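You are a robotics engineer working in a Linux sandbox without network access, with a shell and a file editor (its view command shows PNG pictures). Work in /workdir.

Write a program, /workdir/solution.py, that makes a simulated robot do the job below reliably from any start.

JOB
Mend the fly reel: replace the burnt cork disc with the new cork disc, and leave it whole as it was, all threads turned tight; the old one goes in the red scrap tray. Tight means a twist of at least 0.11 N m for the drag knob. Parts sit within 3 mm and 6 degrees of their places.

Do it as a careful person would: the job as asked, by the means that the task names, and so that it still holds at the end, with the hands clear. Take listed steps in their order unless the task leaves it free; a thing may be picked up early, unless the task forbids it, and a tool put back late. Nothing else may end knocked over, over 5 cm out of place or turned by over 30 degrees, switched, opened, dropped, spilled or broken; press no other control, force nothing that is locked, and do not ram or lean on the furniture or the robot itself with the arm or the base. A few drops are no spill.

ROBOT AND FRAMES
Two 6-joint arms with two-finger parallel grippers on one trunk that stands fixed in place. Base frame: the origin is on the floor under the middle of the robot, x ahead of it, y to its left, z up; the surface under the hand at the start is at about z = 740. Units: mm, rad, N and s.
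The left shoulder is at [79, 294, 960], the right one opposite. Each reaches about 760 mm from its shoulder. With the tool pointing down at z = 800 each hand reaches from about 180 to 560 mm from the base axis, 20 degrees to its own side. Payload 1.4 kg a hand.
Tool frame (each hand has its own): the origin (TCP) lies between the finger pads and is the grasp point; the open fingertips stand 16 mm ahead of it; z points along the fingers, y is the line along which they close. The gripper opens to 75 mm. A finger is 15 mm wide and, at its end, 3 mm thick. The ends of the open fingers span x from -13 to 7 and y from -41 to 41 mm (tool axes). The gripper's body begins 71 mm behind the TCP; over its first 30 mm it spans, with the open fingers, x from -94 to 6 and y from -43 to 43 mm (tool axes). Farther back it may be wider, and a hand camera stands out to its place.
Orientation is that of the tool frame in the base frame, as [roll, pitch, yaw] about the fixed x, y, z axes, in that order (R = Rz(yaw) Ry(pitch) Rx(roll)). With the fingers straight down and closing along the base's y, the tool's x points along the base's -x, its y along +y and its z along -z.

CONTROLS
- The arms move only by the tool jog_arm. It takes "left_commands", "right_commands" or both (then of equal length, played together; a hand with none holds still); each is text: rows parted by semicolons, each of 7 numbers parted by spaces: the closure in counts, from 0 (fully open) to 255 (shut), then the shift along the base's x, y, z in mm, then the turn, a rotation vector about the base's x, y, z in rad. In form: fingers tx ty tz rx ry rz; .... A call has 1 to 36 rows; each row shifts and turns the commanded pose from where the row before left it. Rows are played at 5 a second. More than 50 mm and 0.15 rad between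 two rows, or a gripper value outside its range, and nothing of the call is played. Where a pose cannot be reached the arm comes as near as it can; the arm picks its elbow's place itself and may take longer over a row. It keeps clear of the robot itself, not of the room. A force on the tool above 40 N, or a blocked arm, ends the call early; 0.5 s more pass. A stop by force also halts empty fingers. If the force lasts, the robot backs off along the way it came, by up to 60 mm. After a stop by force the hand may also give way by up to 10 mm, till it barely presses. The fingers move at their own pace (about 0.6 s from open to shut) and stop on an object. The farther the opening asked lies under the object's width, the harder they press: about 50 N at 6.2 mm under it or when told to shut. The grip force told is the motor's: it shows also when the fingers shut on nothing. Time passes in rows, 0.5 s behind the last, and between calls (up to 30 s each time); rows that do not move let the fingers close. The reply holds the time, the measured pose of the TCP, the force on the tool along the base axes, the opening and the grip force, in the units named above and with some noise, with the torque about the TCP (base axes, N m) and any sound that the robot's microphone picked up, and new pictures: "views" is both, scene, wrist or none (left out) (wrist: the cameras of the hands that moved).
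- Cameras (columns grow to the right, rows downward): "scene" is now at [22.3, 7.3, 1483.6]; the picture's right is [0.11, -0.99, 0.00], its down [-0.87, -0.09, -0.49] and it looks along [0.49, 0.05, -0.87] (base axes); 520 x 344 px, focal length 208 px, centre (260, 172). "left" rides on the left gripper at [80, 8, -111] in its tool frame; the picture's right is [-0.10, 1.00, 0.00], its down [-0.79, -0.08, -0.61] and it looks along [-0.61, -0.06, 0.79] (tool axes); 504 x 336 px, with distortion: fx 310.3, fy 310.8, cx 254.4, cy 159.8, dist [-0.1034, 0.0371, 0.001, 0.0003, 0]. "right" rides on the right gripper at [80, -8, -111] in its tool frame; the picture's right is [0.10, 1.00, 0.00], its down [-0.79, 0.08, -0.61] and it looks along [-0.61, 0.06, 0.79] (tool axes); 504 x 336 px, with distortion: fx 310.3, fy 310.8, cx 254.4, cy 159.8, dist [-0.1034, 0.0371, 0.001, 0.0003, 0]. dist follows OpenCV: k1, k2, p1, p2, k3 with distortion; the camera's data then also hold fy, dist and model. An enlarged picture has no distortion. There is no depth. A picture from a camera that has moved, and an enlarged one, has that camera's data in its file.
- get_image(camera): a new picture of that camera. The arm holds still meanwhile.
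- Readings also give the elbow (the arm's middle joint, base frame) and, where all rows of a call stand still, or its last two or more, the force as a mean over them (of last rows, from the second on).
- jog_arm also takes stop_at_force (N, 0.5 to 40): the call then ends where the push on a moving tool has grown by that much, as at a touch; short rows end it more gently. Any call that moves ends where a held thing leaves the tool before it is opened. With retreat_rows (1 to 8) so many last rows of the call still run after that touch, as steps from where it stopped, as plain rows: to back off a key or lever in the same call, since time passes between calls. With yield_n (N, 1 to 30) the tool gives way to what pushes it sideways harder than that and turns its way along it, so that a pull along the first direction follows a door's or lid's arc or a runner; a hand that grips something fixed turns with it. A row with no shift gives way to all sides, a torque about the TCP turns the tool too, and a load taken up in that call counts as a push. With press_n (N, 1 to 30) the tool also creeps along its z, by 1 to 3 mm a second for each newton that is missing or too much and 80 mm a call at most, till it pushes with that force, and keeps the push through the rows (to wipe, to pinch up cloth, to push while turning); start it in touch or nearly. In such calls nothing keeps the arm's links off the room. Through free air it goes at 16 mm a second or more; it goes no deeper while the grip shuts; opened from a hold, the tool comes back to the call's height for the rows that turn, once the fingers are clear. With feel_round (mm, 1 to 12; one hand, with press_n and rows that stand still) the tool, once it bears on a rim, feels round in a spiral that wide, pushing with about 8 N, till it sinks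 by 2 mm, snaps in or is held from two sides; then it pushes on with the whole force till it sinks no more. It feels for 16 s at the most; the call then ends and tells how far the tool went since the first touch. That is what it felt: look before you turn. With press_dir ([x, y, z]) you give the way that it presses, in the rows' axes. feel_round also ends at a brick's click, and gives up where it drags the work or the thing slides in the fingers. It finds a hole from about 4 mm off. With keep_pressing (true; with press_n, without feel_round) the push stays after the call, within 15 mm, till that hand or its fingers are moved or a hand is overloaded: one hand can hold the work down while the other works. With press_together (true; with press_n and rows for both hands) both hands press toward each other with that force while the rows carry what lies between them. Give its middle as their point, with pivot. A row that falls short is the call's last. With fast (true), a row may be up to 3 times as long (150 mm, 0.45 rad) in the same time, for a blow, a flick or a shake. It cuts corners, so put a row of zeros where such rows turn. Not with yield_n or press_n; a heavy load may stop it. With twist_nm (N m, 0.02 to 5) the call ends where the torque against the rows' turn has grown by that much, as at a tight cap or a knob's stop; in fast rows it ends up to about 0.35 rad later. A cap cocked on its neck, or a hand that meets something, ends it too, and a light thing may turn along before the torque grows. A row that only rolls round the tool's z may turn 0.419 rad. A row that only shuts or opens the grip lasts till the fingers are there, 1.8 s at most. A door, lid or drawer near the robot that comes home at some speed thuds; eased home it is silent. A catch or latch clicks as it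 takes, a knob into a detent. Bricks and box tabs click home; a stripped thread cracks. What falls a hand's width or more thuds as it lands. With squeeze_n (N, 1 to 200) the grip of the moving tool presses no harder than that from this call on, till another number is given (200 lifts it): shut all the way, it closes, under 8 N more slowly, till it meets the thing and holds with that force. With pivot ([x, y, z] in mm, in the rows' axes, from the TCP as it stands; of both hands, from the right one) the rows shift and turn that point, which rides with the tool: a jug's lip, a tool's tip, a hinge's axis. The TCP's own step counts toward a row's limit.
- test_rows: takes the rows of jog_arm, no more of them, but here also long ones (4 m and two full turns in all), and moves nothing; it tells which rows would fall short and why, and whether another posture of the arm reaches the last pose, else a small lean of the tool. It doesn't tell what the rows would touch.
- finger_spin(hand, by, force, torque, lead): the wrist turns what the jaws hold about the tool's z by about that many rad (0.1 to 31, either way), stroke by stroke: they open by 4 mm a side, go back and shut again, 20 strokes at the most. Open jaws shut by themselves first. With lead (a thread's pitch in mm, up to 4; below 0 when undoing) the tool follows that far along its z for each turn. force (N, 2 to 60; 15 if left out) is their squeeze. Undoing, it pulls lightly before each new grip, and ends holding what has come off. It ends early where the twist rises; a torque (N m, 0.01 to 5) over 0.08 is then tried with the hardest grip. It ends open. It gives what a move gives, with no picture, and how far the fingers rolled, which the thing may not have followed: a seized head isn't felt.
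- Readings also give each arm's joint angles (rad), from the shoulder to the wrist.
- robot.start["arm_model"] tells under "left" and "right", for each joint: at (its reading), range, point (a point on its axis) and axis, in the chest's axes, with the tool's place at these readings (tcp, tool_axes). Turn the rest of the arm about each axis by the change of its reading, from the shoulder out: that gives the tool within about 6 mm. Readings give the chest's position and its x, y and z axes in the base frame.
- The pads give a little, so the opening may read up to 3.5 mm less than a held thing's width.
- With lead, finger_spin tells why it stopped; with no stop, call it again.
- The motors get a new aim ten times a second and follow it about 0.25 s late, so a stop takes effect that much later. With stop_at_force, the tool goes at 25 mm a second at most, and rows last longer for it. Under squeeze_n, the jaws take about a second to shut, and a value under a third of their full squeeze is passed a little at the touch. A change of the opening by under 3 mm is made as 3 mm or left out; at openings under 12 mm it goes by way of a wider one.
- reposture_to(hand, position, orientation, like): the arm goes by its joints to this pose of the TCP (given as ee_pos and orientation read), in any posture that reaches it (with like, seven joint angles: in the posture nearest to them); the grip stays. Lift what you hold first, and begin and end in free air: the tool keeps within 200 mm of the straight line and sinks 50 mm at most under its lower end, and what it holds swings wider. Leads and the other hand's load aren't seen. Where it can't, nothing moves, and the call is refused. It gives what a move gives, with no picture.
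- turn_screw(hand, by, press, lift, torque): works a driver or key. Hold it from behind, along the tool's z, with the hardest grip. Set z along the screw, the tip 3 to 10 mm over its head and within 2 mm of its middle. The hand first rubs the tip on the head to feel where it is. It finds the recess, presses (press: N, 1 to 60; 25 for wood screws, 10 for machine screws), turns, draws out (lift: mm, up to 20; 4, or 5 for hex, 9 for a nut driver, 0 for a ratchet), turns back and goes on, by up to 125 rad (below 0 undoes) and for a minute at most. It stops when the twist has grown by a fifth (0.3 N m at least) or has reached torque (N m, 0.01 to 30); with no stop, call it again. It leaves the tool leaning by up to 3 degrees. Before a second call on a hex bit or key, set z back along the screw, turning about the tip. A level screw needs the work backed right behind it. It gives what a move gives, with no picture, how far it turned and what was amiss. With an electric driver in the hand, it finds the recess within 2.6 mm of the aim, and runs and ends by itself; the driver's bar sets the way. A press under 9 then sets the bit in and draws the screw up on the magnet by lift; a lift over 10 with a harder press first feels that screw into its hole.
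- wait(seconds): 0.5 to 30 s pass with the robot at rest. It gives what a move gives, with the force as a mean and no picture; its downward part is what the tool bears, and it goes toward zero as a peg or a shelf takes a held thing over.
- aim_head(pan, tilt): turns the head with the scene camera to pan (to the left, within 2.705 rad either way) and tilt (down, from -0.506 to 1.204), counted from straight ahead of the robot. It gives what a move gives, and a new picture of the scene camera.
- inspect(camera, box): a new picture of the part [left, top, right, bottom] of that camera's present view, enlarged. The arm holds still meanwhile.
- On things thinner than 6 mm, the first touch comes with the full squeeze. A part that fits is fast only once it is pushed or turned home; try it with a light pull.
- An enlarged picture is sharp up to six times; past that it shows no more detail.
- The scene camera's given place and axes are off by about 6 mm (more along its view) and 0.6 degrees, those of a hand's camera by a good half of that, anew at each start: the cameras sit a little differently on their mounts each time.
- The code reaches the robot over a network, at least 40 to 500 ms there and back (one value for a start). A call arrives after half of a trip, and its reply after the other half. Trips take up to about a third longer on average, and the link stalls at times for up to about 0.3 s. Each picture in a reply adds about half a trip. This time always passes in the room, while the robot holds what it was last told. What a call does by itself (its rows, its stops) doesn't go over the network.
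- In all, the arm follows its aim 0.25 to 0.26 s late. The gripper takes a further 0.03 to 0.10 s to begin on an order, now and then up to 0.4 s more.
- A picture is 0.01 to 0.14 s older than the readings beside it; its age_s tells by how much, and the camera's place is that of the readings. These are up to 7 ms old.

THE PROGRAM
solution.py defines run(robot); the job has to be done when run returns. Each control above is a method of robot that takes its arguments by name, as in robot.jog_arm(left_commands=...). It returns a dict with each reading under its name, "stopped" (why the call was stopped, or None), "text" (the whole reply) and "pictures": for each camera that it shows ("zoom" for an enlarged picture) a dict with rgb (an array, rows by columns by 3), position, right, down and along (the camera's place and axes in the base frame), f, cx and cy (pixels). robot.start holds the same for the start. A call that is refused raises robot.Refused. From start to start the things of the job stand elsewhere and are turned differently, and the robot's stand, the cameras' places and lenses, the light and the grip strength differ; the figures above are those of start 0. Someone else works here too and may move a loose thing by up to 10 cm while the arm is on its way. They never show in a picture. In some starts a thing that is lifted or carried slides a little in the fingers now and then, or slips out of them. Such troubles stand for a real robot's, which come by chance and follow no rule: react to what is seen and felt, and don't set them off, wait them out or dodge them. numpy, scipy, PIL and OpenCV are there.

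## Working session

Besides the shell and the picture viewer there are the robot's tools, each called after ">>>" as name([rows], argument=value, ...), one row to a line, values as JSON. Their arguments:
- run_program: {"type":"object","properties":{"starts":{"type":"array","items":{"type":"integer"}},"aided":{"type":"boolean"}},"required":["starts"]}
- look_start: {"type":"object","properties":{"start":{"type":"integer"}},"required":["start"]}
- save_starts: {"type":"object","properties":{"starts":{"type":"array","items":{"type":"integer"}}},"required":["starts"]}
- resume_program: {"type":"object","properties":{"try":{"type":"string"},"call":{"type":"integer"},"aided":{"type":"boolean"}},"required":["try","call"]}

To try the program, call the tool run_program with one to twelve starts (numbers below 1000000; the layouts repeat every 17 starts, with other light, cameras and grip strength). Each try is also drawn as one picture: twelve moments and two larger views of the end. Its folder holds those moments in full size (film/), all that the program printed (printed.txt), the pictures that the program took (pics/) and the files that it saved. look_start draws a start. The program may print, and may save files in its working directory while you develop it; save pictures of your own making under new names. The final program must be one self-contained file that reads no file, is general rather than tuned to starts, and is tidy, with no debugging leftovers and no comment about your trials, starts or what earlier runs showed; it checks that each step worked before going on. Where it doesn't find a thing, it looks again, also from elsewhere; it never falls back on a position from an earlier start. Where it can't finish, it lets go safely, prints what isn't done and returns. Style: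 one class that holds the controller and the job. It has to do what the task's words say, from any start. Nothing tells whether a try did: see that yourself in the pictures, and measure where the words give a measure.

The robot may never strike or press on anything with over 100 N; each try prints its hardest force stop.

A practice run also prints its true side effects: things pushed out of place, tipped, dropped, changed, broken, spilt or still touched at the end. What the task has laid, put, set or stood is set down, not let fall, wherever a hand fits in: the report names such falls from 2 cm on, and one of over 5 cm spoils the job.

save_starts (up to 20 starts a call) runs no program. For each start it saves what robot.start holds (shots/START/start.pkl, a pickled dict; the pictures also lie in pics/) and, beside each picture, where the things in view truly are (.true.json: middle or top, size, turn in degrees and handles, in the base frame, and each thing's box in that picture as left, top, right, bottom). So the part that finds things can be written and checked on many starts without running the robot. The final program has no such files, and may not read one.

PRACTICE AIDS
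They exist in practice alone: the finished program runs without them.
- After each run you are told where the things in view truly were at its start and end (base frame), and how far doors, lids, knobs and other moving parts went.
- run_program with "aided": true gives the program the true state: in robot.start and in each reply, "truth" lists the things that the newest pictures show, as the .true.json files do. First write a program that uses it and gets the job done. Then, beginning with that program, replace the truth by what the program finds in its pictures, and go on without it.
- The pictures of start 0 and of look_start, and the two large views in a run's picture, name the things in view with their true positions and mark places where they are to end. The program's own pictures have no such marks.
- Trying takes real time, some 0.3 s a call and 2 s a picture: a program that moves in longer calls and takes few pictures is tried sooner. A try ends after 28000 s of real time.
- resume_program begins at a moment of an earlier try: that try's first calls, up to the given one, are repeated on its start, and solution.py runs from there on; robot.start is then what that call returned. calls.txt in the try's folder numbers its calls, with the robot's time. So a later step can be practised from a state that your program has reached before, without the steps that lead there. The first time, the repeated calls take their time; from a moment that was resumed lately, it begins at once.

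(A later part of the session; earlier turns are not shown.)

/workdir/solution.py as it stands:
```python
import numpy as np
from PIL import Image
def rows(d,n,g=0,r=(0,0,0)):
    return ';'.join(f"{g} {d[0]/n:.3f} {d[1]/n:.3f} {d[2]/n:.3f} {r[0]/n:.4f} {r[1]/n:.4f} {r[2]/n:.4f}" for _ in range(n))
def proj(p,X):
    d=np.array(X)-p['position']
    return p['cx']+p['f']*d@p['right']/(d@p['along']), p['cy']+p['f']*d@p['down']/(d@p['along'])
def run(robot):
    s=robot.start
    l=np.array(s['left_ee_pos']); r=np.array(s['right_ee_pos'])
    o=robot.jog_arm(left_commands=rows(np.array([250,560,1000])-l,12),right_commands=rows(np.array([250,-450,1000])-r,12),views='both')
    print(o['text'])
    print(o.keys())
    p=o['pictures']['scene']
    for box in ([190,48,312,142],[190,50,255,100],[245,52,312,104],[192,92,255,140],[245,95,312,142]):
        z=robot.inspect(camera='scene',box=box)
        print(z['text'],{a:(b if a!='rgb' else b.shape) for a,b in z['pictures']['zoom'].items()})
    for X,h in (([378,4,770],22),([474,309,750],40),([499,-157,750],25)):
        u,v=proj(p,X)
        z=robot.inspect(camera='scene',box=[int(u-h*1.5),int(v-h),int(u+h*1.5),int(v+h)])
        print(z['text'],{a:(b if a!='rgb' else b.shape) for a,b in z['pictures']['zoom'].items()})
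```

```bash
cd /workdir; ls -R runs/002_start0; cat runs/002_start0/calls.txt; head -c 3500 runs/002_start0/printed.txt
cat > /workdir/mont.py <<'E'
import sys
from PIL import Image, ImageDraw
def mont(files,out,cols=3,scale=1.0):
    ims=[Image.open(f).convert('RGB') for f in files]
    w=int(max(i.width for i in ims)*scale);h=int(max(i.height for i in ims)*scale)
    rows=(len(ims)+cols-1)//cols
    M=Image.new('RGB',(w*cols,h*rows))
    for k,(i,f) in enumerate(zip(ims,files)):
        i=i.resize((int(i.width*scale),int(i.height*scale)),Image.LANCZOS)
        ImageDraw.Draw(i).text((2,2),'/'.join(f.split('/')[-3:]).replace('pics/',''),fill=(255,0,255))
        M.paste(i,(w*(k%cols),h*(k//cols)))
    M.save(out)
if __name__=='__main__':
    mont(sys.argv[4:],sys.argv[1],int(sys.argv[2]),float(sys.argv[3]))
E
python3 mont.py /tmp/a.png 2 1.5 $(ls runs/002_start0/pics/*zoom*.png | head -5);python3 mont.py /tmp/b.png 2 1.5 $(ls runs/002_start0/pics/*zoom*.png | tail -3) runs/002_start0/pics/*1_scene.png
```

```text
runs/002_start0:
calls.txt
film
film.png
pics
printed.txt
solution.py

runs/002_start0/film:
00_0s.png
01_0s.png
02_0s.png
03_3s.png
04_3s.png
05_3s.png
06_3s.png
07_3s.png
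08_3s.png
09_5s.png
10_5s.png
11_5s.png

runs/002_start0/pics:
000_left.json
000_left.png
000_right.json
000_right.png
000_scene.json
000_scene.png
001_left.json
001_left.png
001_right.json
001_right.png
001_scene.json
001_scene.png
002_zoom.json
002_zoom.png
003_zoom.json
003_zoom.png
004_zoom.json
004_zoom.png
005_zoom.json
005_zoom.png
006_zoom.json
006_zoom.png
007_zoom.json
007_zoom.png
008_zoom.json
008_zoom.png
009_zoom.json
009_zoom.png
1 3.1 s jog_arm
2 3.4 s inspect
3 3.6 s inspect
4 3.7 s inspect
5 3.9 s inspect
6 4.1 s inspect
7 4.2 s inspect
8 4.4 s inspect
9 4.6 s inspect
time_s: 3.1
left_ee_pos: [249.1, 560.3, 999.9]
left_orientation: [3.128, -0.016, -3.14]
left_ft_force: [-3.9, -4.3, -3.7]
left_torque: [0.08, -0.01, 0.04]
left_finger_gap: 75.1
left_gripper_force: 0.0
left_joint angles: [-0.831, 0.302, 0.0, 1.4, 1.44, 1.592, -0.829]
left_elbow: [127.2, 373.2, 1211.7]
right_ee_pos: [248.5, -451.2, 1000.2]
right_orientation: [-3.136, 0.005, -3.138]
right_ft_force: [-3.3, 1.9, -2.3]
right_torque: [-0.08, 0.0, -0.05]
right_finger_gap: 75.1
right_gripper_force: 0.1
right_joint angles: [-0.574, 0.014, 0.0, 1.731, 1.389, 1.573, -0.578]
right_elbow: [80.0, -313.0, 1223.8]
left joints allow a turn about the tool's z of: [1.222, -2.967]
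right joints allow a turn about the tool's z of: [2.793, -1.396]
chest position: [0.1, -0.2, 959.9]
chest axes: [[1.0, 0.0, 0.0], [0.0, 1.0, 0.0], [0.0, 0.0, 1.0]]
head pan, tilt: [0.106, 1.059]
dict_keys(['stopped', 'text', 'time_s', 'left_ee_pos', 'left_orientation', 'left_ft_force', 'left_torque', 'left_finger_gap', 'left_gripper_force', 'left_joint angles', 'left_elbow', 'right_ee_pos', 'right_orientation', 'right_ft_force', 'right_torque', 'right_finger_gap', 'right_gripper_force', 'right_joint angles', 'right_elbow', "left joints allow a turn about the tool's z of", "right joints allow a turn about the tool's z of", 'chest position', 'chest axes', 'head pan, tilt', 'truth', 'pictures'])
3.66 times; it has an f, cx and cy of its own {'position': array([  22.3,    7.3, 1483.6]), 'right': array([ 0.1059, -0.9944,  0.    ]), 'down': array([-0.8674, -0.0924, -0.4889]), 'along': array([ 0.4861,  0.0518, -0.8723]), 'f': 760.1, 'cx': 292.9, 'cy': 453.8, 'age_s': 0.05, 'rgb': (344, 520, 3)}
6.88 times; it has an f, cx and cy of its own {'position': array([  22.3,    7.3, 1483.6]), 'right': array([ 0.1059, -0.9944,  0.    ]), 'down': array([-0.8674, -0.0924, -0.4889]), 'along': array([ 0.4861,  0.0518, -0.8724]), 'f': 1429.0, 'cx': 518.0, 'cy': 839.4, 'age_s': 0.031, 'rgb': (344, 520, 3)}
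6.62 times; it has an f, cx and cy of its own {'position': array([  22.3,    7.3, 1483.6]), 'right': array([ 0.1059, -0.9944,  0.    ]), 'down': array([-0.8674, -0.0924, -0.4889]), 'along': array([ 0.4861,  0.0518, -0.8724]), 'f': 1374.1, 'cx': 137.6, 'cy': 793.8, 'age_s': 0.034, 'rgb': (344, 520, 3)}
7.17 times; it has an f, cx and cy of its own {'position': array([  22.3,    7.3, 1483.6]), 'right': array([ 0.1059, -0.9944,  0.    ]), 'down': array([-0.8674, -0.0924, -0.4889]), 'along': array([ 0.4861,  0.0518, -0.8724]), 'f': 1488.6, 'cx': 521.6, 'cy': 573.3, 'age_s': 0.048, 'rgb': (344, 520, 3)}
7.32 times; it has an f, cx and cy of its own {'position': array([  22.3,    7.3, 1483.6]), 'right': array([ 0.1059, -0.9944,  0.    ]), 'down': array([-0.8674, -0.0924, -0.4889]), 'along': array([ 0.4861,  0.0518, -0.8724]), 'f': 1520.3, 'cx': 124.6, 'cy': 563.6, 'age_s': 0.052, 'rgb': (344, 520, 3)}
7.82 times; it has an f, cx and cy of its own {'position': array([  22.3,    7.3, 1483.6]), 'right': array([ 0.1059, -0.9944,  0.    ]), 'down': array([-0.8674, -0.0924, -0.4889]), 'along': array([ 0.4861,  0.0518, -0.8724]), 'f': 1623.9, 'cx': 181.8, 'cy': 93.8, 'age_s': 0.045, 'rgb': (344, 520, 3)}
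4.30 times; it has an f, cx and cy of its own {'position': array([  22.3,    7.3, 1483.6]), 'right': array([ 0.1059, -0.9944,  0.    ]), 'down': array([-0.8674, -0.0924, -0.4889]), 'along': array([ 0.4861,  0.0518, -0.8724]), 'f': 893.2, 'cx': 518.0, 'cy': 236.5, 'age_s': 0.026, 'rgb': (344, 520, 3)}
6.88 times; 
```

View /tmp/a.png

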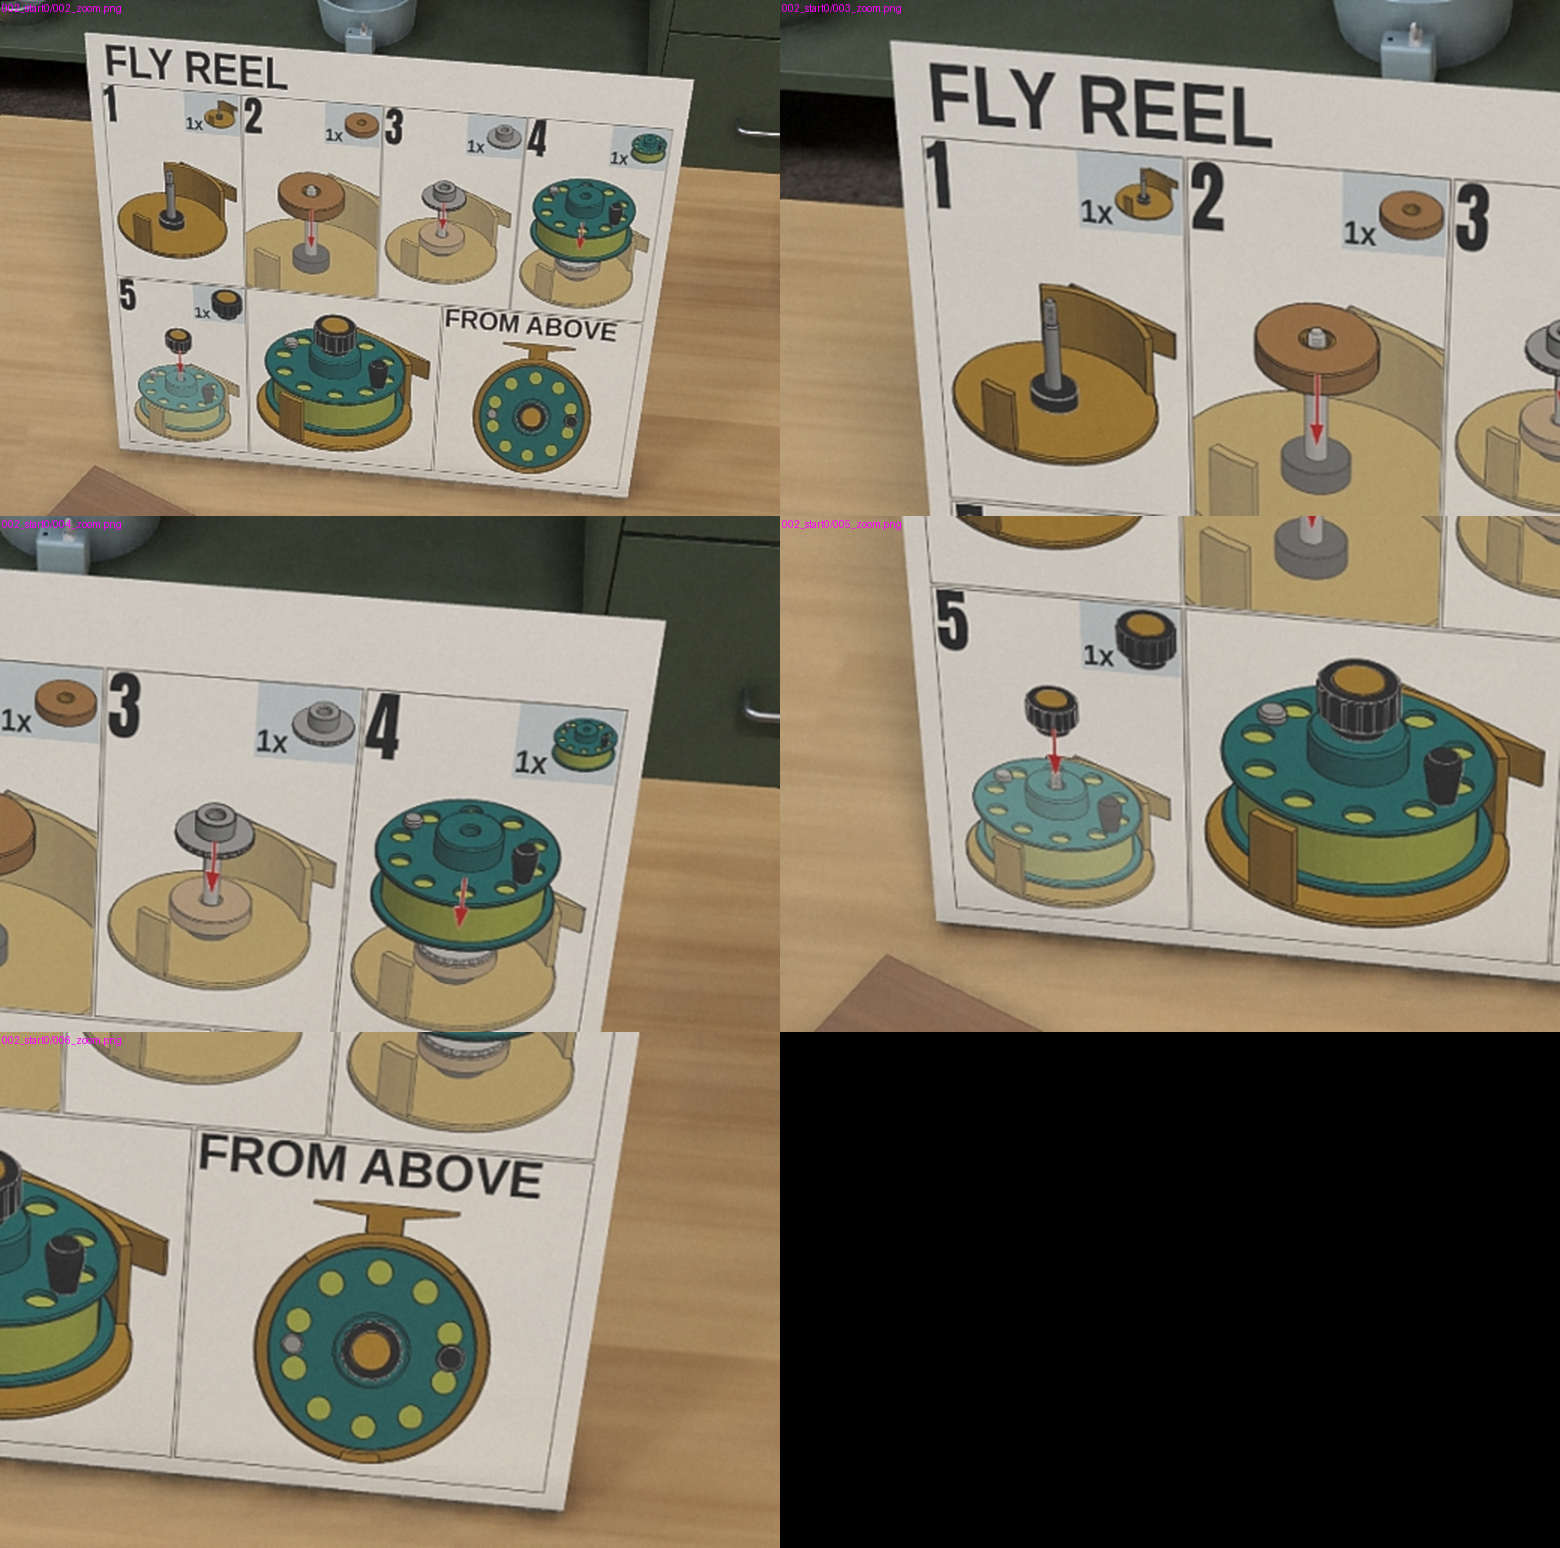

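View /tmp/b.png

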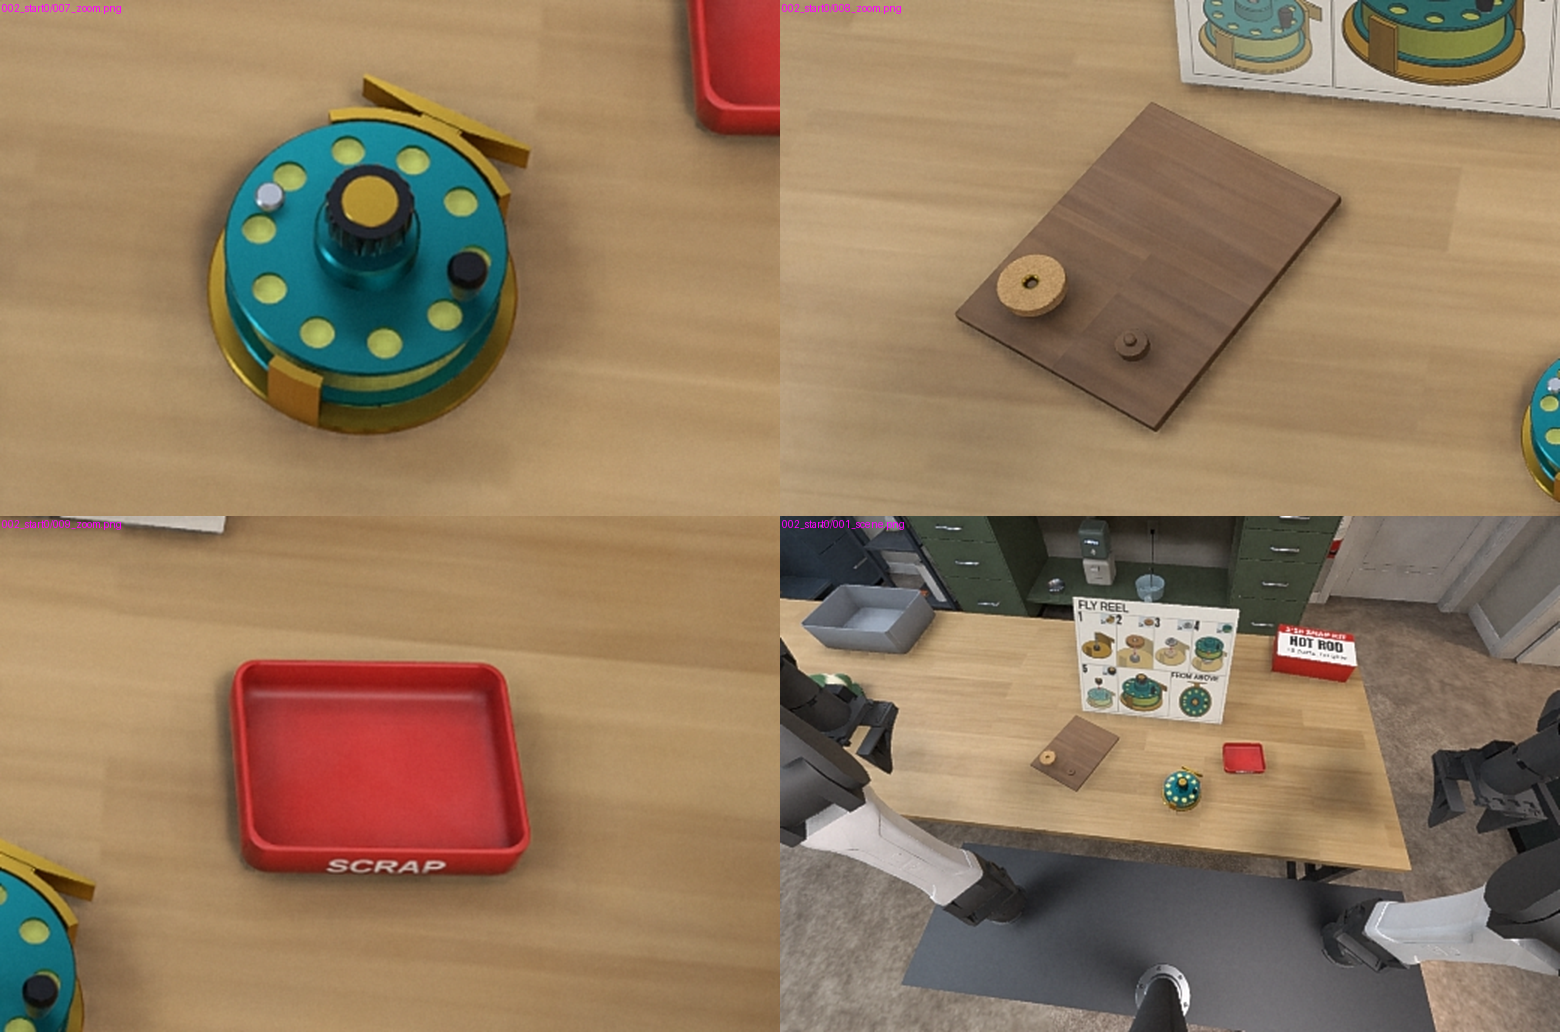

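```bash
mkdir -p /workdir/dev; cd /workdir; cat > dev/base.py <<'E'
import numpy as np, pickle, time
from scipy.spatial.transform import Rotation as Rot
np.set_printoptions(precision=2,suppress=True,linewidth=200)
SH={'left':np.array([60.,300]),'right':np.array([60.,-300])}
def Rdown(yaw,tilt=0):
    return (Rot.from_euler('z',yaw)*Rot.from_euler('y',-tilt)).as_matrix()@np.diag([-1.,1,-1])
def proj(p,X):
    d=np.array(X)-p['position']
    return np.array([p['cx']+p['f']*d@p['right']/(d@p['along']), p['cy']+p['f']*d@p['down']/(d@p['along'])])
class D:
    def __init__(s,robot):
        s.r=robot; s.o=robot.start; s.g={'left':0,'right':0}; s.log=[]; s.n=0
        s.truth={}; s.note(robot.start,'start',{})
    def note(s,o,name,kw):
        for t in (o.get('truth') or []):
            if isinstance(t,dict): s.truth[t['name']]=t
        if 'left_ee_pos' in o: s.o=o
        s.log.append((s.n,name,kw,{k:(v if k!='pictures' else {c:{a:b for a,b in p.items() if a!='rgb'} for c,p in v.items()}) for k,v in o.items()}))
        s.n+=1
    def call(s,name,**kw):
        o=getattr(s.r,name)(**kw); s.note(o,name,kw)
        if o['stopped']: print('  STOP',s.n-1,name,o['stopped'])
        return o
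    def save(s): pickle.dump(s.log,open('log.pkl','wb'))
    def pos(s,h): return np.array(s.o[h+'_ee_pos'])
    def R(s,h): return Rot.from_euler('xyz',s.o[h+'_orientation']).as_matrix()
    def rel(s,h,d,r=(0,0,0),n=None,g=None,hold=0,**kw):
        d=np.array(d,float); r=np.array(r,float)
        if g is not None: s.g[h]=g
        if n is None: n=int(max(1,np.ceil(np.linalg.norm(d)/35),np.ceil(np.linalg.norm(r)/.12)))
        rows=[f"{s.g[h]} "+' '.join(f'{v:.4f}' for v in np.r_[d,r]/n)]*n+[f"{s.g[h]} 0 0 0 0 0 0"]*hold
        return s.call('jog_arm',**{h+'_commands':';'.join(rows)},**kw)
    def go(s,h,p,R=None,it=1,**kw):
        for _ in range(it):
            r=np.zeros(3) if R is None else Rot.from_matrix(R@s.R(h).T).as_rotvec()
            o=s.rel(h,np.array(p)-s.pos(h),r,**kw)
        return o
    def show(s,h,tag=''):
        o=s.o
        print(s.n-1,tag,'t',o['time_s'],s.pos(h),np.degrees(Rot.from_matrix(s.R(h)@np.diag([-1.,1,-1])).as_euler('xyz')),'F',o[h+'_ft_force'],'T',o[h+'_torque'],'gap',o[h+'_finger_gap'],o[h+'_gripper_force'],'q',o[h+'_joint angles'])
    def zoom(s,cam,box):
        return s.call('inspect',camera=cam,box=[int(b) for b in box])['pictures']['zoom']
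    def az(s,h,p):
        d=np.array(p[:2])-SH[h]; return np.arctan2(d[1],d[0])
E
cat > dev/e1.py <<'E'
def run(robot):
    d=D(robot)
    try:
        print(robot.start['truth'])
        d.go('right',[250,-400,1000])
        c=np.array([378,4,740.]); h='left'; a=d.az(h,c)
        d.go(h,c+[0,0,130],Rdown(a)); d.show(h,'first')
        d.rel(h,[0,0,0],hold=2); d.show(h,'zero')
        d.rel(h,[0,0,0],hold=2); d.show(h,'zero')
        for ax in range(3):
            for sg in [1]*6+[-1]*8+[1]*2:
                v=np.zeros(3); v[ax]=sg
                d.rel(h,v); d.show(h,f'{ax} {sg}')
        for z,y,t in ((130,0,0),(100,0,0),(100,.6,0),(100,-.6,0),(100,0,0),(110,0,.4),(100,0,0),(170,0,0),(100,0,0)):
            d.go(h,c+[0,0,z],Rdown(a+y,t)); d.show(h,'view')
            d.zoom(h,[102,0,402,200])
            print(d.log[-1][3]['truth'])
        d.zoom(h,[0,0,504,336])
        d.zoom(h,[130,100,214,156])
        d.zoom(h,[290,90,374,146])
    finally: d.save()
E
cat dev/base.py dev/e1.py > solution.py
```

```text
(no output)
```

>>> run_program(starts=[0], aided=true)

```text
start 0: the program ran to its end; ended at 62 s after 73 calls; force stops 0; side effects: none; picture: runs/003_start0/film.png
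truly, at the start (base frame, mm): reel frame middle [383.0, 2.0, 769.0], turned -111.0 degrees; new cork disc middle [434.0, 373.0, 760.0], turned -114.0 degrees; reel spool middle [378.0, 4.0, 771.0], turned -111.0 degrees; drag knob middle [378.0, 4.0, 797.0], turned -111.0 degrees; red scrap tray top [499.0, -157.0, 744.0], turned 96.0 degrees; reel service board middle [474.0, 309.0, 750.0], turned -114.0 degrees; scrap tray middle [499.0, -157.0, 751.0], turned -84.0 degrees; leaflet middle [713.0, 116.0, 873.0], turned -90.0 degrees
truly, at the end (base frame, mm): reel frame middle [383.0, 2.0, 769.0], turned -111.0 degrees; new cork disc middle [434.0, 373.0, 760.0], turned -114.0 degrees; reel spool middle [378.0, 4.0, 771.0], turned -111.0 degrees; drag knob middle [378.0, 4.0, 797.0], turned -111.0 degrees; red scrap tray top [499.0, -157.0, 744.0], turned 96.0 degrees; scrap tray middle [499.0, -157.0, 751.0], turned -84.0 degrees; reel service board middle [474.0, 309.0, 750.0], turned -114.0 degrees; leaflet middle [713.0, 116.0, 873.0], turned -90.0 degrees
w t 59.7 [377.5   4.3 903.5] [ -0.09   0.57 -43.01] F [-6.0, 5.5, -3.1] T [-0.02, -0.07, -0.02] gap 75.1 0.1 q [0.749, 0.913, 0.0, 0.81, 1.428, 1.569, -0.002]
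[{'name': 'reel frame', 'centre': [383.0, 2.0, 769.0], 'size': [104.0, 116.0, 58.0], 'yaw': -111.0, 'tilt': 0, 'foot_top_z': [740.0, 798.0]}, {'name': 'new cork disc', 'centre': [434.0, 373.0, 760.0], 'size': [42.0, 42.0, 8.0], 'yaw': -114.0, 'tilt': 0, 'foot_top_z': [756.0, 764.0]}, {'name': 'reel spool', 'centre': [378.0, 4.0, 771.0], 'size': [92.0, 92.0, 44.0], 'yaw': -111.0, 'tilt': 0, 'foot_top_z': [749.0, 793.0]}, {'name': 'drag knob', 'centre': [378.0, 4.0, 797.0], 'size': [28.0, 28.0, 18.0], 'yaw': -111.0, 'tilt': 0, 'foot_top_z': [788.0, 806.0]}, {'name': 'red scrap tray', 'top': [499.0, -157.0, 744.0], 'size': [100.0, 80.0], 'yaw': 96.0}, {'name': 'scrap tray', 'centre': [499.0, -157.0, 751.0], 'size': [110.0, 90.0, 22.0], 'yaw': -84.0, 'tilt': 0, 'foot_top_z': [740.0, 762.0]}, {'name': 'leaflet', 'centre': [713.0, 116.0, 873.0], 'size': [420.0, 193.0, 265.0], 'yaw': -90.0, 'tilt': 0, 'foot_top_z': [740.0, 1005.0]}, {'name': 'reel service board', 'centre': [474.0, 309.0, 750.0], 'size': [160.0, 200.0, 21.0], 'yaw': -114.0, 'tilt': 0, 'foot_top_z': [740.0, 761.0]}]
69 view t 60.9 [379.3   2.4 846. ] [ -0.03  -1.2  -43.01] F [-3.2, 2.6, -0.7] T [0.02, 0.04, 0.02] gap 75.1 0.1 q [0.75, 0.895, 0.0, 1.065, 1.159, 1.571, 0.0]
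[{'name': 'reel frame', 'centre': [383.0, 2.0, 769.0], 'size': [104.0, 116.0, 58.0], 'yaw': -111.0, 'tilt': 0, 'foot_top_z': [740.0, 798.0]}, {'name': 'new cork disc', 'centre': [434.0, 373.0, 760.0], 'size': [42.0, 42.0, 8.0], 'yaw': -114.0, 'tilt': 0, 'foot_top_z': [756.0, 764.0]}, {'name': 'reel spool', 'centre': [378.0, 4.0, 771.0], 'size': [92.0, 92.0, 44.0], 'yaw': -111.0, 'tilt': 0, 'foot_top_z': [749.0, 793.0]}, {'name': 'drag knob', 'centre': [378.0, 4.0, 797.0], 'size': [28.0, 28.0, 18.0], 'yaw': -111.0, 'tilt': 0, 'foot_top_z': [788.0, 806.0]}, {'name': 'red scrap tray', 'top': [499.0, -157.0, 744.0], 'size': [100.0, 80.0], 'yaw': 96.0}, {'name': 'scrap tray', 'centre': [499.0, -157.0, 751.0], 'size': [110.0, 90.0, 22.0], 'yaw': -84.0, 'tilt': 0, 'foot_top_z': [740.0, 762.0]}, {'name': 'reel service board', 'centre': [474.0, 309.0, 750.0], 'size': [160.0, 200.0, 21.0], 'yaw': -114.0, 'tilt': 0, 'foot_top_z': [740.0, 761.0]}, {'name': 'leaflet', 'centre': [713.0, 116.0, 873.0], 'size': [420.0, 193.0, 265.0], 'yaw': -90.0, 'tilt': 0, 'foot_top_z': [740.0, 1005.0]}]
```

```bash
cd /workdir; grep -v "^\[{" runs/003_start0/printed.txt | cut -d' ' -f1-100 | sed 's/ gap.*q / q /; s/ T \[[^]]*\]//' | cut -c1-150; python3 mont.py /tmp/a.png 3 1 $(ls runs/003_start0/pics/*zoom*.png)
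```

```text
2 first t 4.7 [377.4   4.4 870.8] [ -0.09  -0.11 -43.01] F [-6.7, 6.5, -2.4] q [0.749, 0.892, 0.0, 0.977, 1.271, 1.569, 0.0]
3 zero t 6.0 [377.4   4.2 871. ] [ -0.09  -0.23 -42.89] F [-1.7, 2.6, 0.6] q [0.749, 0.892, 0.0, 0.977, 1.271, 1.569, 0.0]
4 zero t 7.2 [377.4   4.2 871. ] [ -0.09  -0.23 -42.89] F [-1.9, 1.8, 0.7] q [0.749, 0.892, 0.0, 0.977, 1.271, 1.569, 0.0]
5 0 1 t 8.0 [378.4   4.1 871.3] [ -0.09  -0.23 -42.89] F [-2.6, 2.9, -0.2] q [0.747, 0.895, 0.0, 0.969, 1.274, 1.569, -0.002]
6 0 1 t 8.8 [380.2   4.3 871.5] [ -0.09  -0.23 -43.01] F [-7.9, 5.7, -0.2] q [0.745, 0.902, 0.0, 0.956, 1.279, 1.569, -0.005]
7 0 1 t 9.6 [381.    3.8 871.3] [ -0.09  -0.23 -43.01] F [-9.2, 8.4, -2.2] q [0.745, 0.908, 0.0, 0.946, 1.285, 1.569, -0.005]
8 0 1 t 10.4 [381.    3.3 871.6] [ -0.09  -0.29 -43.01] F [-2.2, 3.2, -0.2] q [0.745, 0.908, 0.0, 0.946, 1.285, 1.569, -0.005]
9 0 1 t 11.3 [382.3   3.4 871.8] [ -0.09  -0.17 -43.06] F [-7.8, 7.7, -2.2] q [0.744, 0.913, 0.0, 0.934, 1.29, 1.569, -0.009]
10 0 1 t 12.1 [383.2   2.8 871.2] [ -0.09  -0.17 -43.06] F [-8.5, 7.2, -1.5] q [0.744, 0.92, 0.0, 0.925, 1.293, 1.569, -0.009]
11 0 -1 t 12.9 [383.5   2.9 871.5] [ -0.09  -0.29 -43.06] F [-1.8, 1.4, -0.8] q [0.744, 0.918, 0.0, 0.925, 1.293, 1.569, -0.009]
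12 0 -1 t 13.8 [381.7   4.3 868.8] [ -0.09   0.17 -43.12] F [-7.2, 6.5, -1.8] q [0.744, 0.918, 0.0, 0.939, 1.288, 1.569, -0.009]
13 0 -1 t 14.7 [381.2   3.8 869. ] [ -0.09   0.11 -43.18] F [0.5, -1.4, -0.3] q [0.745, 0.916, 0.0, 0.941, 1.286, 1.569, -0.009]
14 0 -1 t 15.5 [379.9   2.8 868.9] [ -0.09   0.11 -43.29] F [9.1, -7.4, 0.4] q [0.749, 0.915, 0.0, 0.946, 1.285, 1.569, -0.009]
15 0 -1 t 16.4 [380.1   4.  868. ] [ -0.09   0.29 -43.29] F [2.1, -1.3, 0.3] q [0.747, 0.915, 0.0, 0.948, 1.285, 1.569, -0.009]
16 0 -1 t 17.2 [378.5   4.4 868.3] [ -0.09   0.29 -43.29] F [7.7, -6.6, 1.5] q [0.747, 0.908, 0.0, 0.96, 1.279, 1.569, -0.007]
17 0 -1 t 18.0 [377.5   4.8 867.4] [ -0.09   0.4  -43.18] F [1.9, -0.8, 0.4] q [0.749, 0.906, 0.0, 0.967, 1.276, 1.569, -0.005]
18 0 -1 t 18.8 [376.1   5.2 867.7] [ -0.09   0.4  -43.18] F [2.9, -2.2, 0.2] q [0.75, 0.895, 0.0, 0.984, 1.269, 1.569, -0.003]
19 0 1 t 19.6 [376.9   4.7 869.2] [ -0.09   0.34 -43.18] F [-0.5, 1.6, -1.1] q [0.75, 0.897, 0.0, 0.974, 1.276, 1.569, -0.003]
20 0 1 t 20.5 [377.3   4.6 869.4] [ -0.09   0.23 -43.12] F [-1.2, 0.2, 0.0] q [0.749, 0.899, 0.0, 0.972, 1.276, 1.569, -0.003]
21 1 1 t 21.3 [377.8   5.3 869.6] [ -0.09   0.23 -43.12] F [-0.1, -0.4, -0.4] q [0.749, 0.897, 0.0, 0.972, 1.276, 1.569, -0.003]
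22 1 1 t 22.2 [377.5   5.7 868.7] [ -0.09   0.29 -43.12] F [7.6, -6.6, 1.2] q [0.747, 0.895, 0.0, 0.979, 1.271, 1.569, -0.005]
23 1 1 t 23.0 [377.2   6.8 868.4] [ -0.09   0.4  -43.12] F [2.0, -3.0, 0.2] q [0.745, 0.894, 0.0, 0.984, 1.271, 1.569, -0.007]
24 1 1 t 23.8 [377.    7.4 868.1] [ -0.09   0.4  -43.12] F [2.2, -1.7, -0.2] q [0.745, 0.89, 0.0, 0.991, 1.265, 1.569, -0.007]
25 1 1 t 24.6 [377.1   8.  867.5] [ -0.09   0.4  -43.12] F [1.0, -2.6, 0.9] q [0.744, 0.89, 0.0, 0.995, 1.265, 1.569, -0.009]
26 1 1 t 25.4 [376.9   9.1 867.3] [ -0.09   0.4  -43.12] F [5.3, -5.1, 0.0] q [0.744, 0.885, 0.0, 1.004, 1.26, 1.569, -0.01]
27 1 -1 t 26.3 [376.9   9.2 867.1] [ -0.09   0.52 -43.12] F [0.3, -0.9, 0.5] q [0.744, 0.887, 0.0, 1.004, 1.26, 1.569, -0.01]
28 1 -1 t 27.1 [377.4   8.2 868.3] [ -0.09   0.29 -43.18] F [-1.1, 0.0, 0.0] q [0.744, 0.887, 0.0, 0.997, 1.264, 1.569, -0.01]
29 1 -1 t 28.0 [377.5   7.6 869.2] [ -0.09   0.17 -43.18] F [-1.0, 0.9, -0.4] q [0.744, 0.887, 0.0, 0.991, 1.265, 1.569, -0.01]
30 1 -1 t 28.8 [378.2   6.3 870.5] [ -0.09  -0.11 -43.29] F [-6.1, 5.5, 0.2] q [0.745, 0.89, 0.0, 0.983, 1.269, 1.569, -0.009]
31 1 -1 t 29.6 [378.5   5.6 871.1] [ -0.09  -0.17 -43.23] F [-1.1, 1.6, -1.0] q [0.747, 0.89, 0.0, 0.979, 1.269, 1.569, -0.009]
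32 1 -1 t 30.4 [378.5   4.2 871.5] [ -0.09  -0.17 -43.23] F [-2.8, 2.6, -0.3] q [0.747, 0.895, 0.0, 0.969, 1.274, 1.569, -0.007]
33 1 -1 t 31.2 [378.6   3.5 871.2] [ -0.09  -0.17 -43.23] F [-8.6, 8.3, -1.2] q [0.749, 0.899, 0.0, 0.962, 1.278, 1.569, -0.005]
34 1 -1 t 32.1 [378.6   2.7 871.6] [ -0.09  -0.29 -43.18] F [-2.3, 2.3, -0.5] q [0.75, 0.899, 0.0, 0.958, 1.279, 1.569, -0.003]
35 1 1 t 32.9 [378.9   3.  871.3] [ -0.09  -0.23 -43.18] F [-3.2, 3.4, -0.8] q [0.749, 0.901, 0.0, 0.958, 1.279, 1.569, -0.003]
36 1 1 t 33.7 [378.3   3.6 870.7] [ -0.09  -0.06 -43.12] F [1.6, 0.6, -0.6] q [0.749, 0.899, 0.0, 0.963, 1.278, 1.569, -0.003]
37 2 1 t 34.6 [378.6   4.1 871. ] [ -0.09  -0.06 -43.12] F [0.9, -1.5, -1.1] q [0.747, 0.899, 0.0, 0.963, 1.278, 1.569, -0.003]
38 2 1 t 35.4 [378.1   4.  871.3] [ -0.09   0.   -43.18] F [3.0, -2.2, 0.4] q [0.749, 0.899, 0.0, 0.962, 1.281, 1.569, -0.003]
39 2 1 t 36.2 [378.1   4.5 871.6] [ -0.09   0.11 -43.12] F [-1.1, 1.4, -0.4] q [0.749, 0.901, 0.0, 0.96, 1.285, 1.569, -0.003]
40 2 1 t 37.0 [379.4   4.7 874. ] [ -0.09   0.   -43.01] F [3.7, -5.0, 0.4] q [0.745, 0.901, 0.0, 0.949, 1.292, 1.569, -0.005]
41 2 1 t 37.9 [378.3   4.  874. ] [ -0.09   0.   -43.12] F [-1.8, 1.1, -0.8] q [0.749, 0.901, 0.0, 0.949, 1.293, 1.569, -0.003]
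42 2 1 t 38.7 [378.    4.2 874.5] [ -0.09   0.11 -43.12] F [-1.0, 0.8, -0.6] q [0.749, 0.901, 0.0, 0.948, 1.295, 1.569, -0.003]
43 2 -1 t 39.5 [378.    4.2 874.5] [ -0.09   0.11 -43.12] F [1.2, -0.7, -1.3] q [0.749, 0.901, 0.0, 0.948, 1.295, 1.569, -0.003]
44 2 -1 t 40.3 [378.1   4.2 874. ] [ -0.09   0.11 -43.12] F [2.1, -0.3, 0.6] q [0.749, 0.901, 0.0, 0.951, 1.293, 1.569, -0.003]
45 2 -1 t 41.1 [378.1   4.2 872.9] [ -0.09   0.11 -43.12] F [1.6, -0.7, -0.1] q [0.749, 0.899, 0.0, 0.955, 1.288, 1.569, -0.003]
46 2 -1 t 42.0 [378.1   4.4 871.8] [ -0.09   0.   -43.12] F [1.5, -0.2, -0.7] q [0.749, 0.899, 0.0, 0.96, 1.285, 1.569, -0.003]
47 2 -1 t 42.8 [378.1   4.1 871.4] [ -0.09   0.   -43.12] F [0.4, -0.3, 1.2] q [0.749, 0.899, 0.0, 0.962, 1.281, 1.569, -0.003]
48 2 -1 t 43.6 [378.1   4.1 871. ] [ -0.09   0.   -43.12] F [1.1, -0.4, -0.3] q [0.749, 0.899, 0.0, 0.963, 1.279, 1.569, -0.003]
49 2 -1 t 44.4 [378.1   3.9 870.4] [ -0.09   0.   -43.12] F [2.2, -0.6, 1.0] q [0.749, 0.899, 0.0, 0.965, 1.278, 1.569, -0.003]
50 2 -1 t 45.2 [378.6   4.1 869.3] [ -0.09  -0.11 -43.12] F [1.5, -1.9, 0.5] q [0.749, 0.899, 0.0, 0.97, 1.271, 1.569, -0.003]
51 2 1 t 46.0 [377.9   3.5 869.7] [ -0.09  -0.11 -43.23] F [-2.1, 1.7, -2.0] q [0.75, 0.899, 0.0, 0.969, 1.274, 1.569, -0.003]
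52 2 1 t 46.9 [378.2   3.8 869.4] [ -0.09   0.   -43.12] F [-1.0, 0.8, -1.0] q [0.749, 0.899, 0.0, 0.969, 1.272, 1.569, -0.003]
53 view t 47.7 [377.8   4.3 869.9] [ -0.09   0.11 -43.12] F [-1.8, 1.2, -0.5] q [0.749, 0.899, 0.0, 0.967, 1.276, 1.569, -0.003]
55 view t 48.7 [379.8   3.4 843.3] [  0.09  -0.63 -42.72] F [-3.6, 3.4, 1.2] q [0.749, 0.908, 0.0, 1.056, 1.166, 1.573, 0.003]
57 view t 50.5 [376.3   4.4 835.3] [ 0.32  0.92 -8.69] F [3.1, -2.9, 0.1] q [0.696, 0.899, 0.0, 1.11, 1.15, 1.566, 0.545]
59 view t 53.2 [378.6   5.2 841.3] [ -0.32  -0.11 -76.98] F [5.2, -5.1, -0.4] q [0.798, 0.88, 0.0, 1.119, 1.145, 1.566, -0.546]
61 view t 55.1 [377.2   2.3 842.6] [ -0.03  -0.29 -43.23] F [-1.4, 2.5, -0.5] q [0.754, 0.911, 0.0, 1.054, 1.171, 1.571, 0.0]
63 view t 56.8 [378.1   4.3 847.6] [ -0.03 -22.69 -42.78] F [3.2, -3.2, -0.9] q [0.749, 0.522, 0.0, 1.707, 0.515, 1.573, 0.002]
65 view t 58.4 [378.    4.6 842.2] [  0.38  -0.11 -43.12] F [-6.2, 6.2, -0.7] q [0.75, 0.909, 0.0, 1.059, 1.171, 1.578, -0.002]
67 view t 59.7 [377.5   4.3 903.5] [ -0.09   0.57 -43.01] F [-6.0, 5.5, -3.1] q [0.749, 0.913, 0.0, 0.81, 1.428, 1.569, -0.002]
69 view t 60.9 [379.3   2.4 846. ] [ -0.03  -1.2  -43.01] F [-3.2, 2.6, -0.7] q [0.75, 0.895, 0.0, 1.065, 1.159, 1.571, 0.0]
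```

View /tmp/a.png

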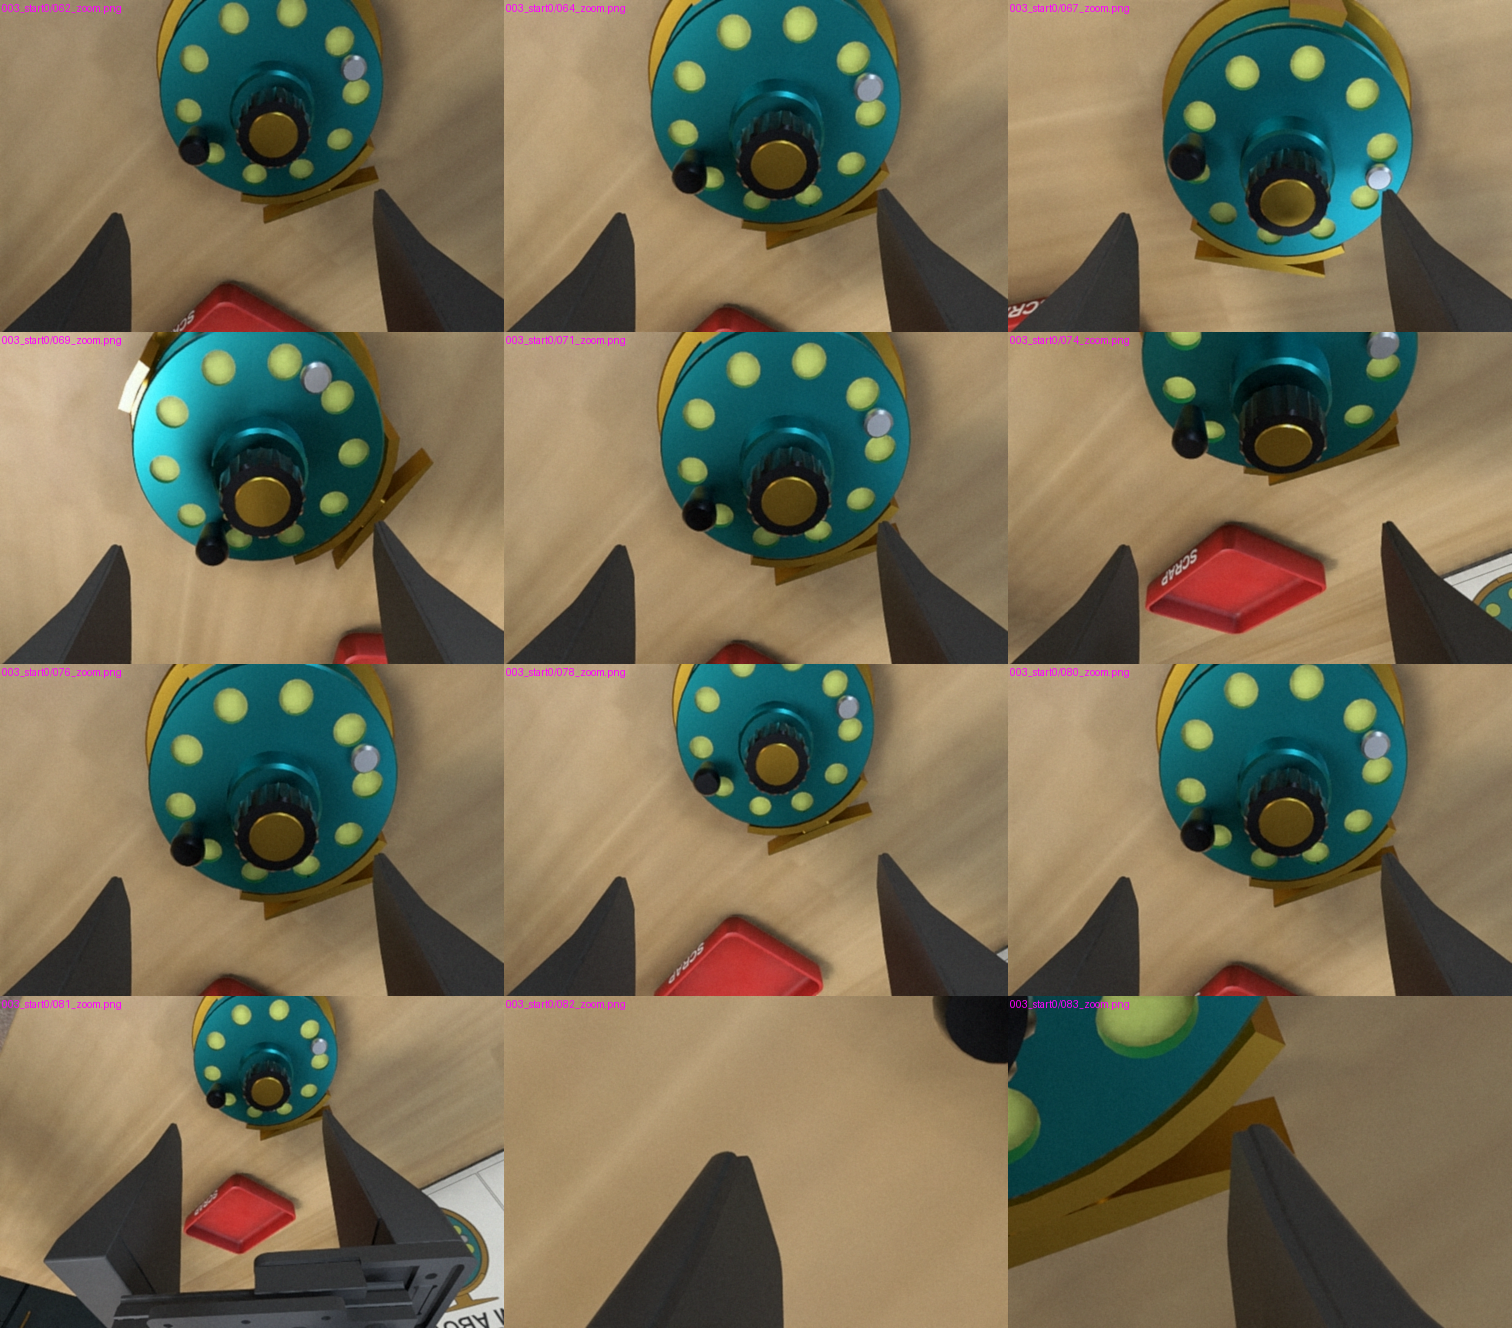

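```bash
cd /workdir; cat > dev/tool.py <<'E'
"""dev-only helpers: loading pictures, free-dimension edge fits"""
import numpy as np, json, cv2, glob, pickle
from PIL import Image
from scipy.spatial.transform import Rotation as Rot
from scipy.ndimage import map_coordinates
from scipy.optimize import least_squares
np.set_printoptions(precision=2,suppress=True,linewidth=200)
def load(f):
    f=f.replace('.png','').replace('.json','')
    p=json.load(open(f+'.json'))
    for k in ('position','right','down','along'): p[k]=np.array(p[k])
    p['rgb']=np.array(Image.open(f+'.png').convert('RGB')); p['name']=f
    return p
def axes(p):
    A=np.c_[p['right'],p['down'],p['along']]; u,_,v=np.linalg.svd(A); return u@v
def proj(p,X):
    d=(np.atleast_2d(X)-p['position'])@axes(p)
    return np.c_[p['cx']+p['f']*d[:,0]/d[:,2], p['cy']+p.get('fy',p['f'])*d[:,1]/d[:,2]]
def ray(p,uv):
    uv=np.atleast_2d(uv).astype(float)
    return np.c_[(uv[:,0]-p['cx'])/p['f'],(uv[:,1]-p['cy'])/p.get('fy',p['f']),np.ones(len(uv))]@axes(p).T
def onz(p,uv,z):
    d=ray(p,uv); return p['position']+d*((z-p['position'][2])/d[:,2])[:,None]
E
cat runs/003_start0/pics/064_zoom.json; echo; cat runs/003_start0/pics/081_zoom.json; echo; cat runs/003_start0/pics/082_zoom.json; echo; ls runs/003_start0; sed -n 50,60p runs/003_start0/calls.txt
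python3 - <<'E'
import sys; sys.path.insert(0,'/workdir/dev')
from tool import *
p=load('/workdir/runs/002_start0/pics/007_zoom')
pts={'knobcap':([[371,199],[345,199],[397,199]],806),'knob':([[326,203],[414,203]],806),'hub':([[315,240],[419,240]],785),'spool':([[225,245],[508,245]],776),
'holes':([[348,151],[413,160],[461,202],[445,315],[384,343],[317,332],[269,289],[259,229],[289,176]],776),'handle':([[467,269]],793),'weight':([[269,195]],781),'base':([[208,290],[517,290],[365,433]],743),'wall':([[331,110],[510,193],[364,75],[529,152]],778),'pillar':([[270,357],[322,376]],776)}
for k,(uv,z) in pts.items(): print(k,(onz(p,np.array(uv)/1.5,z)-[378,4,0]).round(1).tolist())
E
```

```text
{"position": [324.8, 64.2, 953.5], "right": [0.7468, 0.6651, 0.0035], "down": [0.5197, -0.5867, 0.6211], "along": [0.4151, -0.4619, -0.7838], "f": 492.9, "cx": 256.3, "cy": 266.3, "age_s": 0.037}
{"position": [324.1, 64.6, 955.4], "right": [0.75, 0.6615, 0.0024], "down": [0.5133, -0.5844, 0.6285], "along": [0.4171, -0.4701, -0.7779], "f": 285.6, "cx": 254.6, "cy": 158.1, "age_s": 0.042}
{"position": [324.1, 64.6, 955.4], "right": [0.75, 0.6615, 0.0023], "down": [0.5133, -0.5844, 0.6285], "along": [0.4171, -0.4701, -0.7779], "f": 1797.1, "cx": 736.8, "cy": 353.4, "age_s": 0.029}
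calls.txt
film
film.png
log.pkl
pics
printed.txt
solution.py
50 45.2 s jog_arm
51 46.0 s jog_arm
52 46.9 s jog_arm
53 47.7 s jog_arm
54 47.8 s inspect
55 48.7 s jog_arm
56 48.8 s inspect
57 50.5 s jog_arm
58 50.6 s inspect
59 53.2 s jog_arm
60 53.4 s inspect
knobcap [[4.3, 10.5, 806.0], [3.4, 18.7, 806.0], [5.1, 2.4, 806.0]]
knob [[1.3, 24.5, 806.0], [4.3, -3.0, 806.0]]
hub [[-1.3, 27.4, 785.0], [2.2, -5.9, 785.0]]
spool [[-1.7, 56.6, 776.0], [8.1, -34.9, 776.0]]
holes [[37.4, 20.0, 776.0], [36.2, -1.7, 776.0], [22.2, -18.6, 776.0], [-19.2, -16.3, 776.0], [-31.0, 2.3, 776.0], [-29.4, 23.8, 776.0], [-15.9, 40.7, 776.0], [5.3, 46.3, 776.0], [25.9, 38.5, 776.0]]
handle [[-10.5, -21.6, 793.0]]
weight [[15.5, 44.1, 781.0]]
base [[-2.6, 62.8, 743.0], [8.4, -40.7, 743.0], [-48.6, 5.7, 743.0]]
wall [[51.3, 27.0, 778.0], [26.2, -34.3, 778.0], [66.0, 17.3, 778.0], [42.2, -39.7, 778.0]]
pillar [[-39.7, 37.8, 776.0], [-44.5, 20.8, 776.0]]
```

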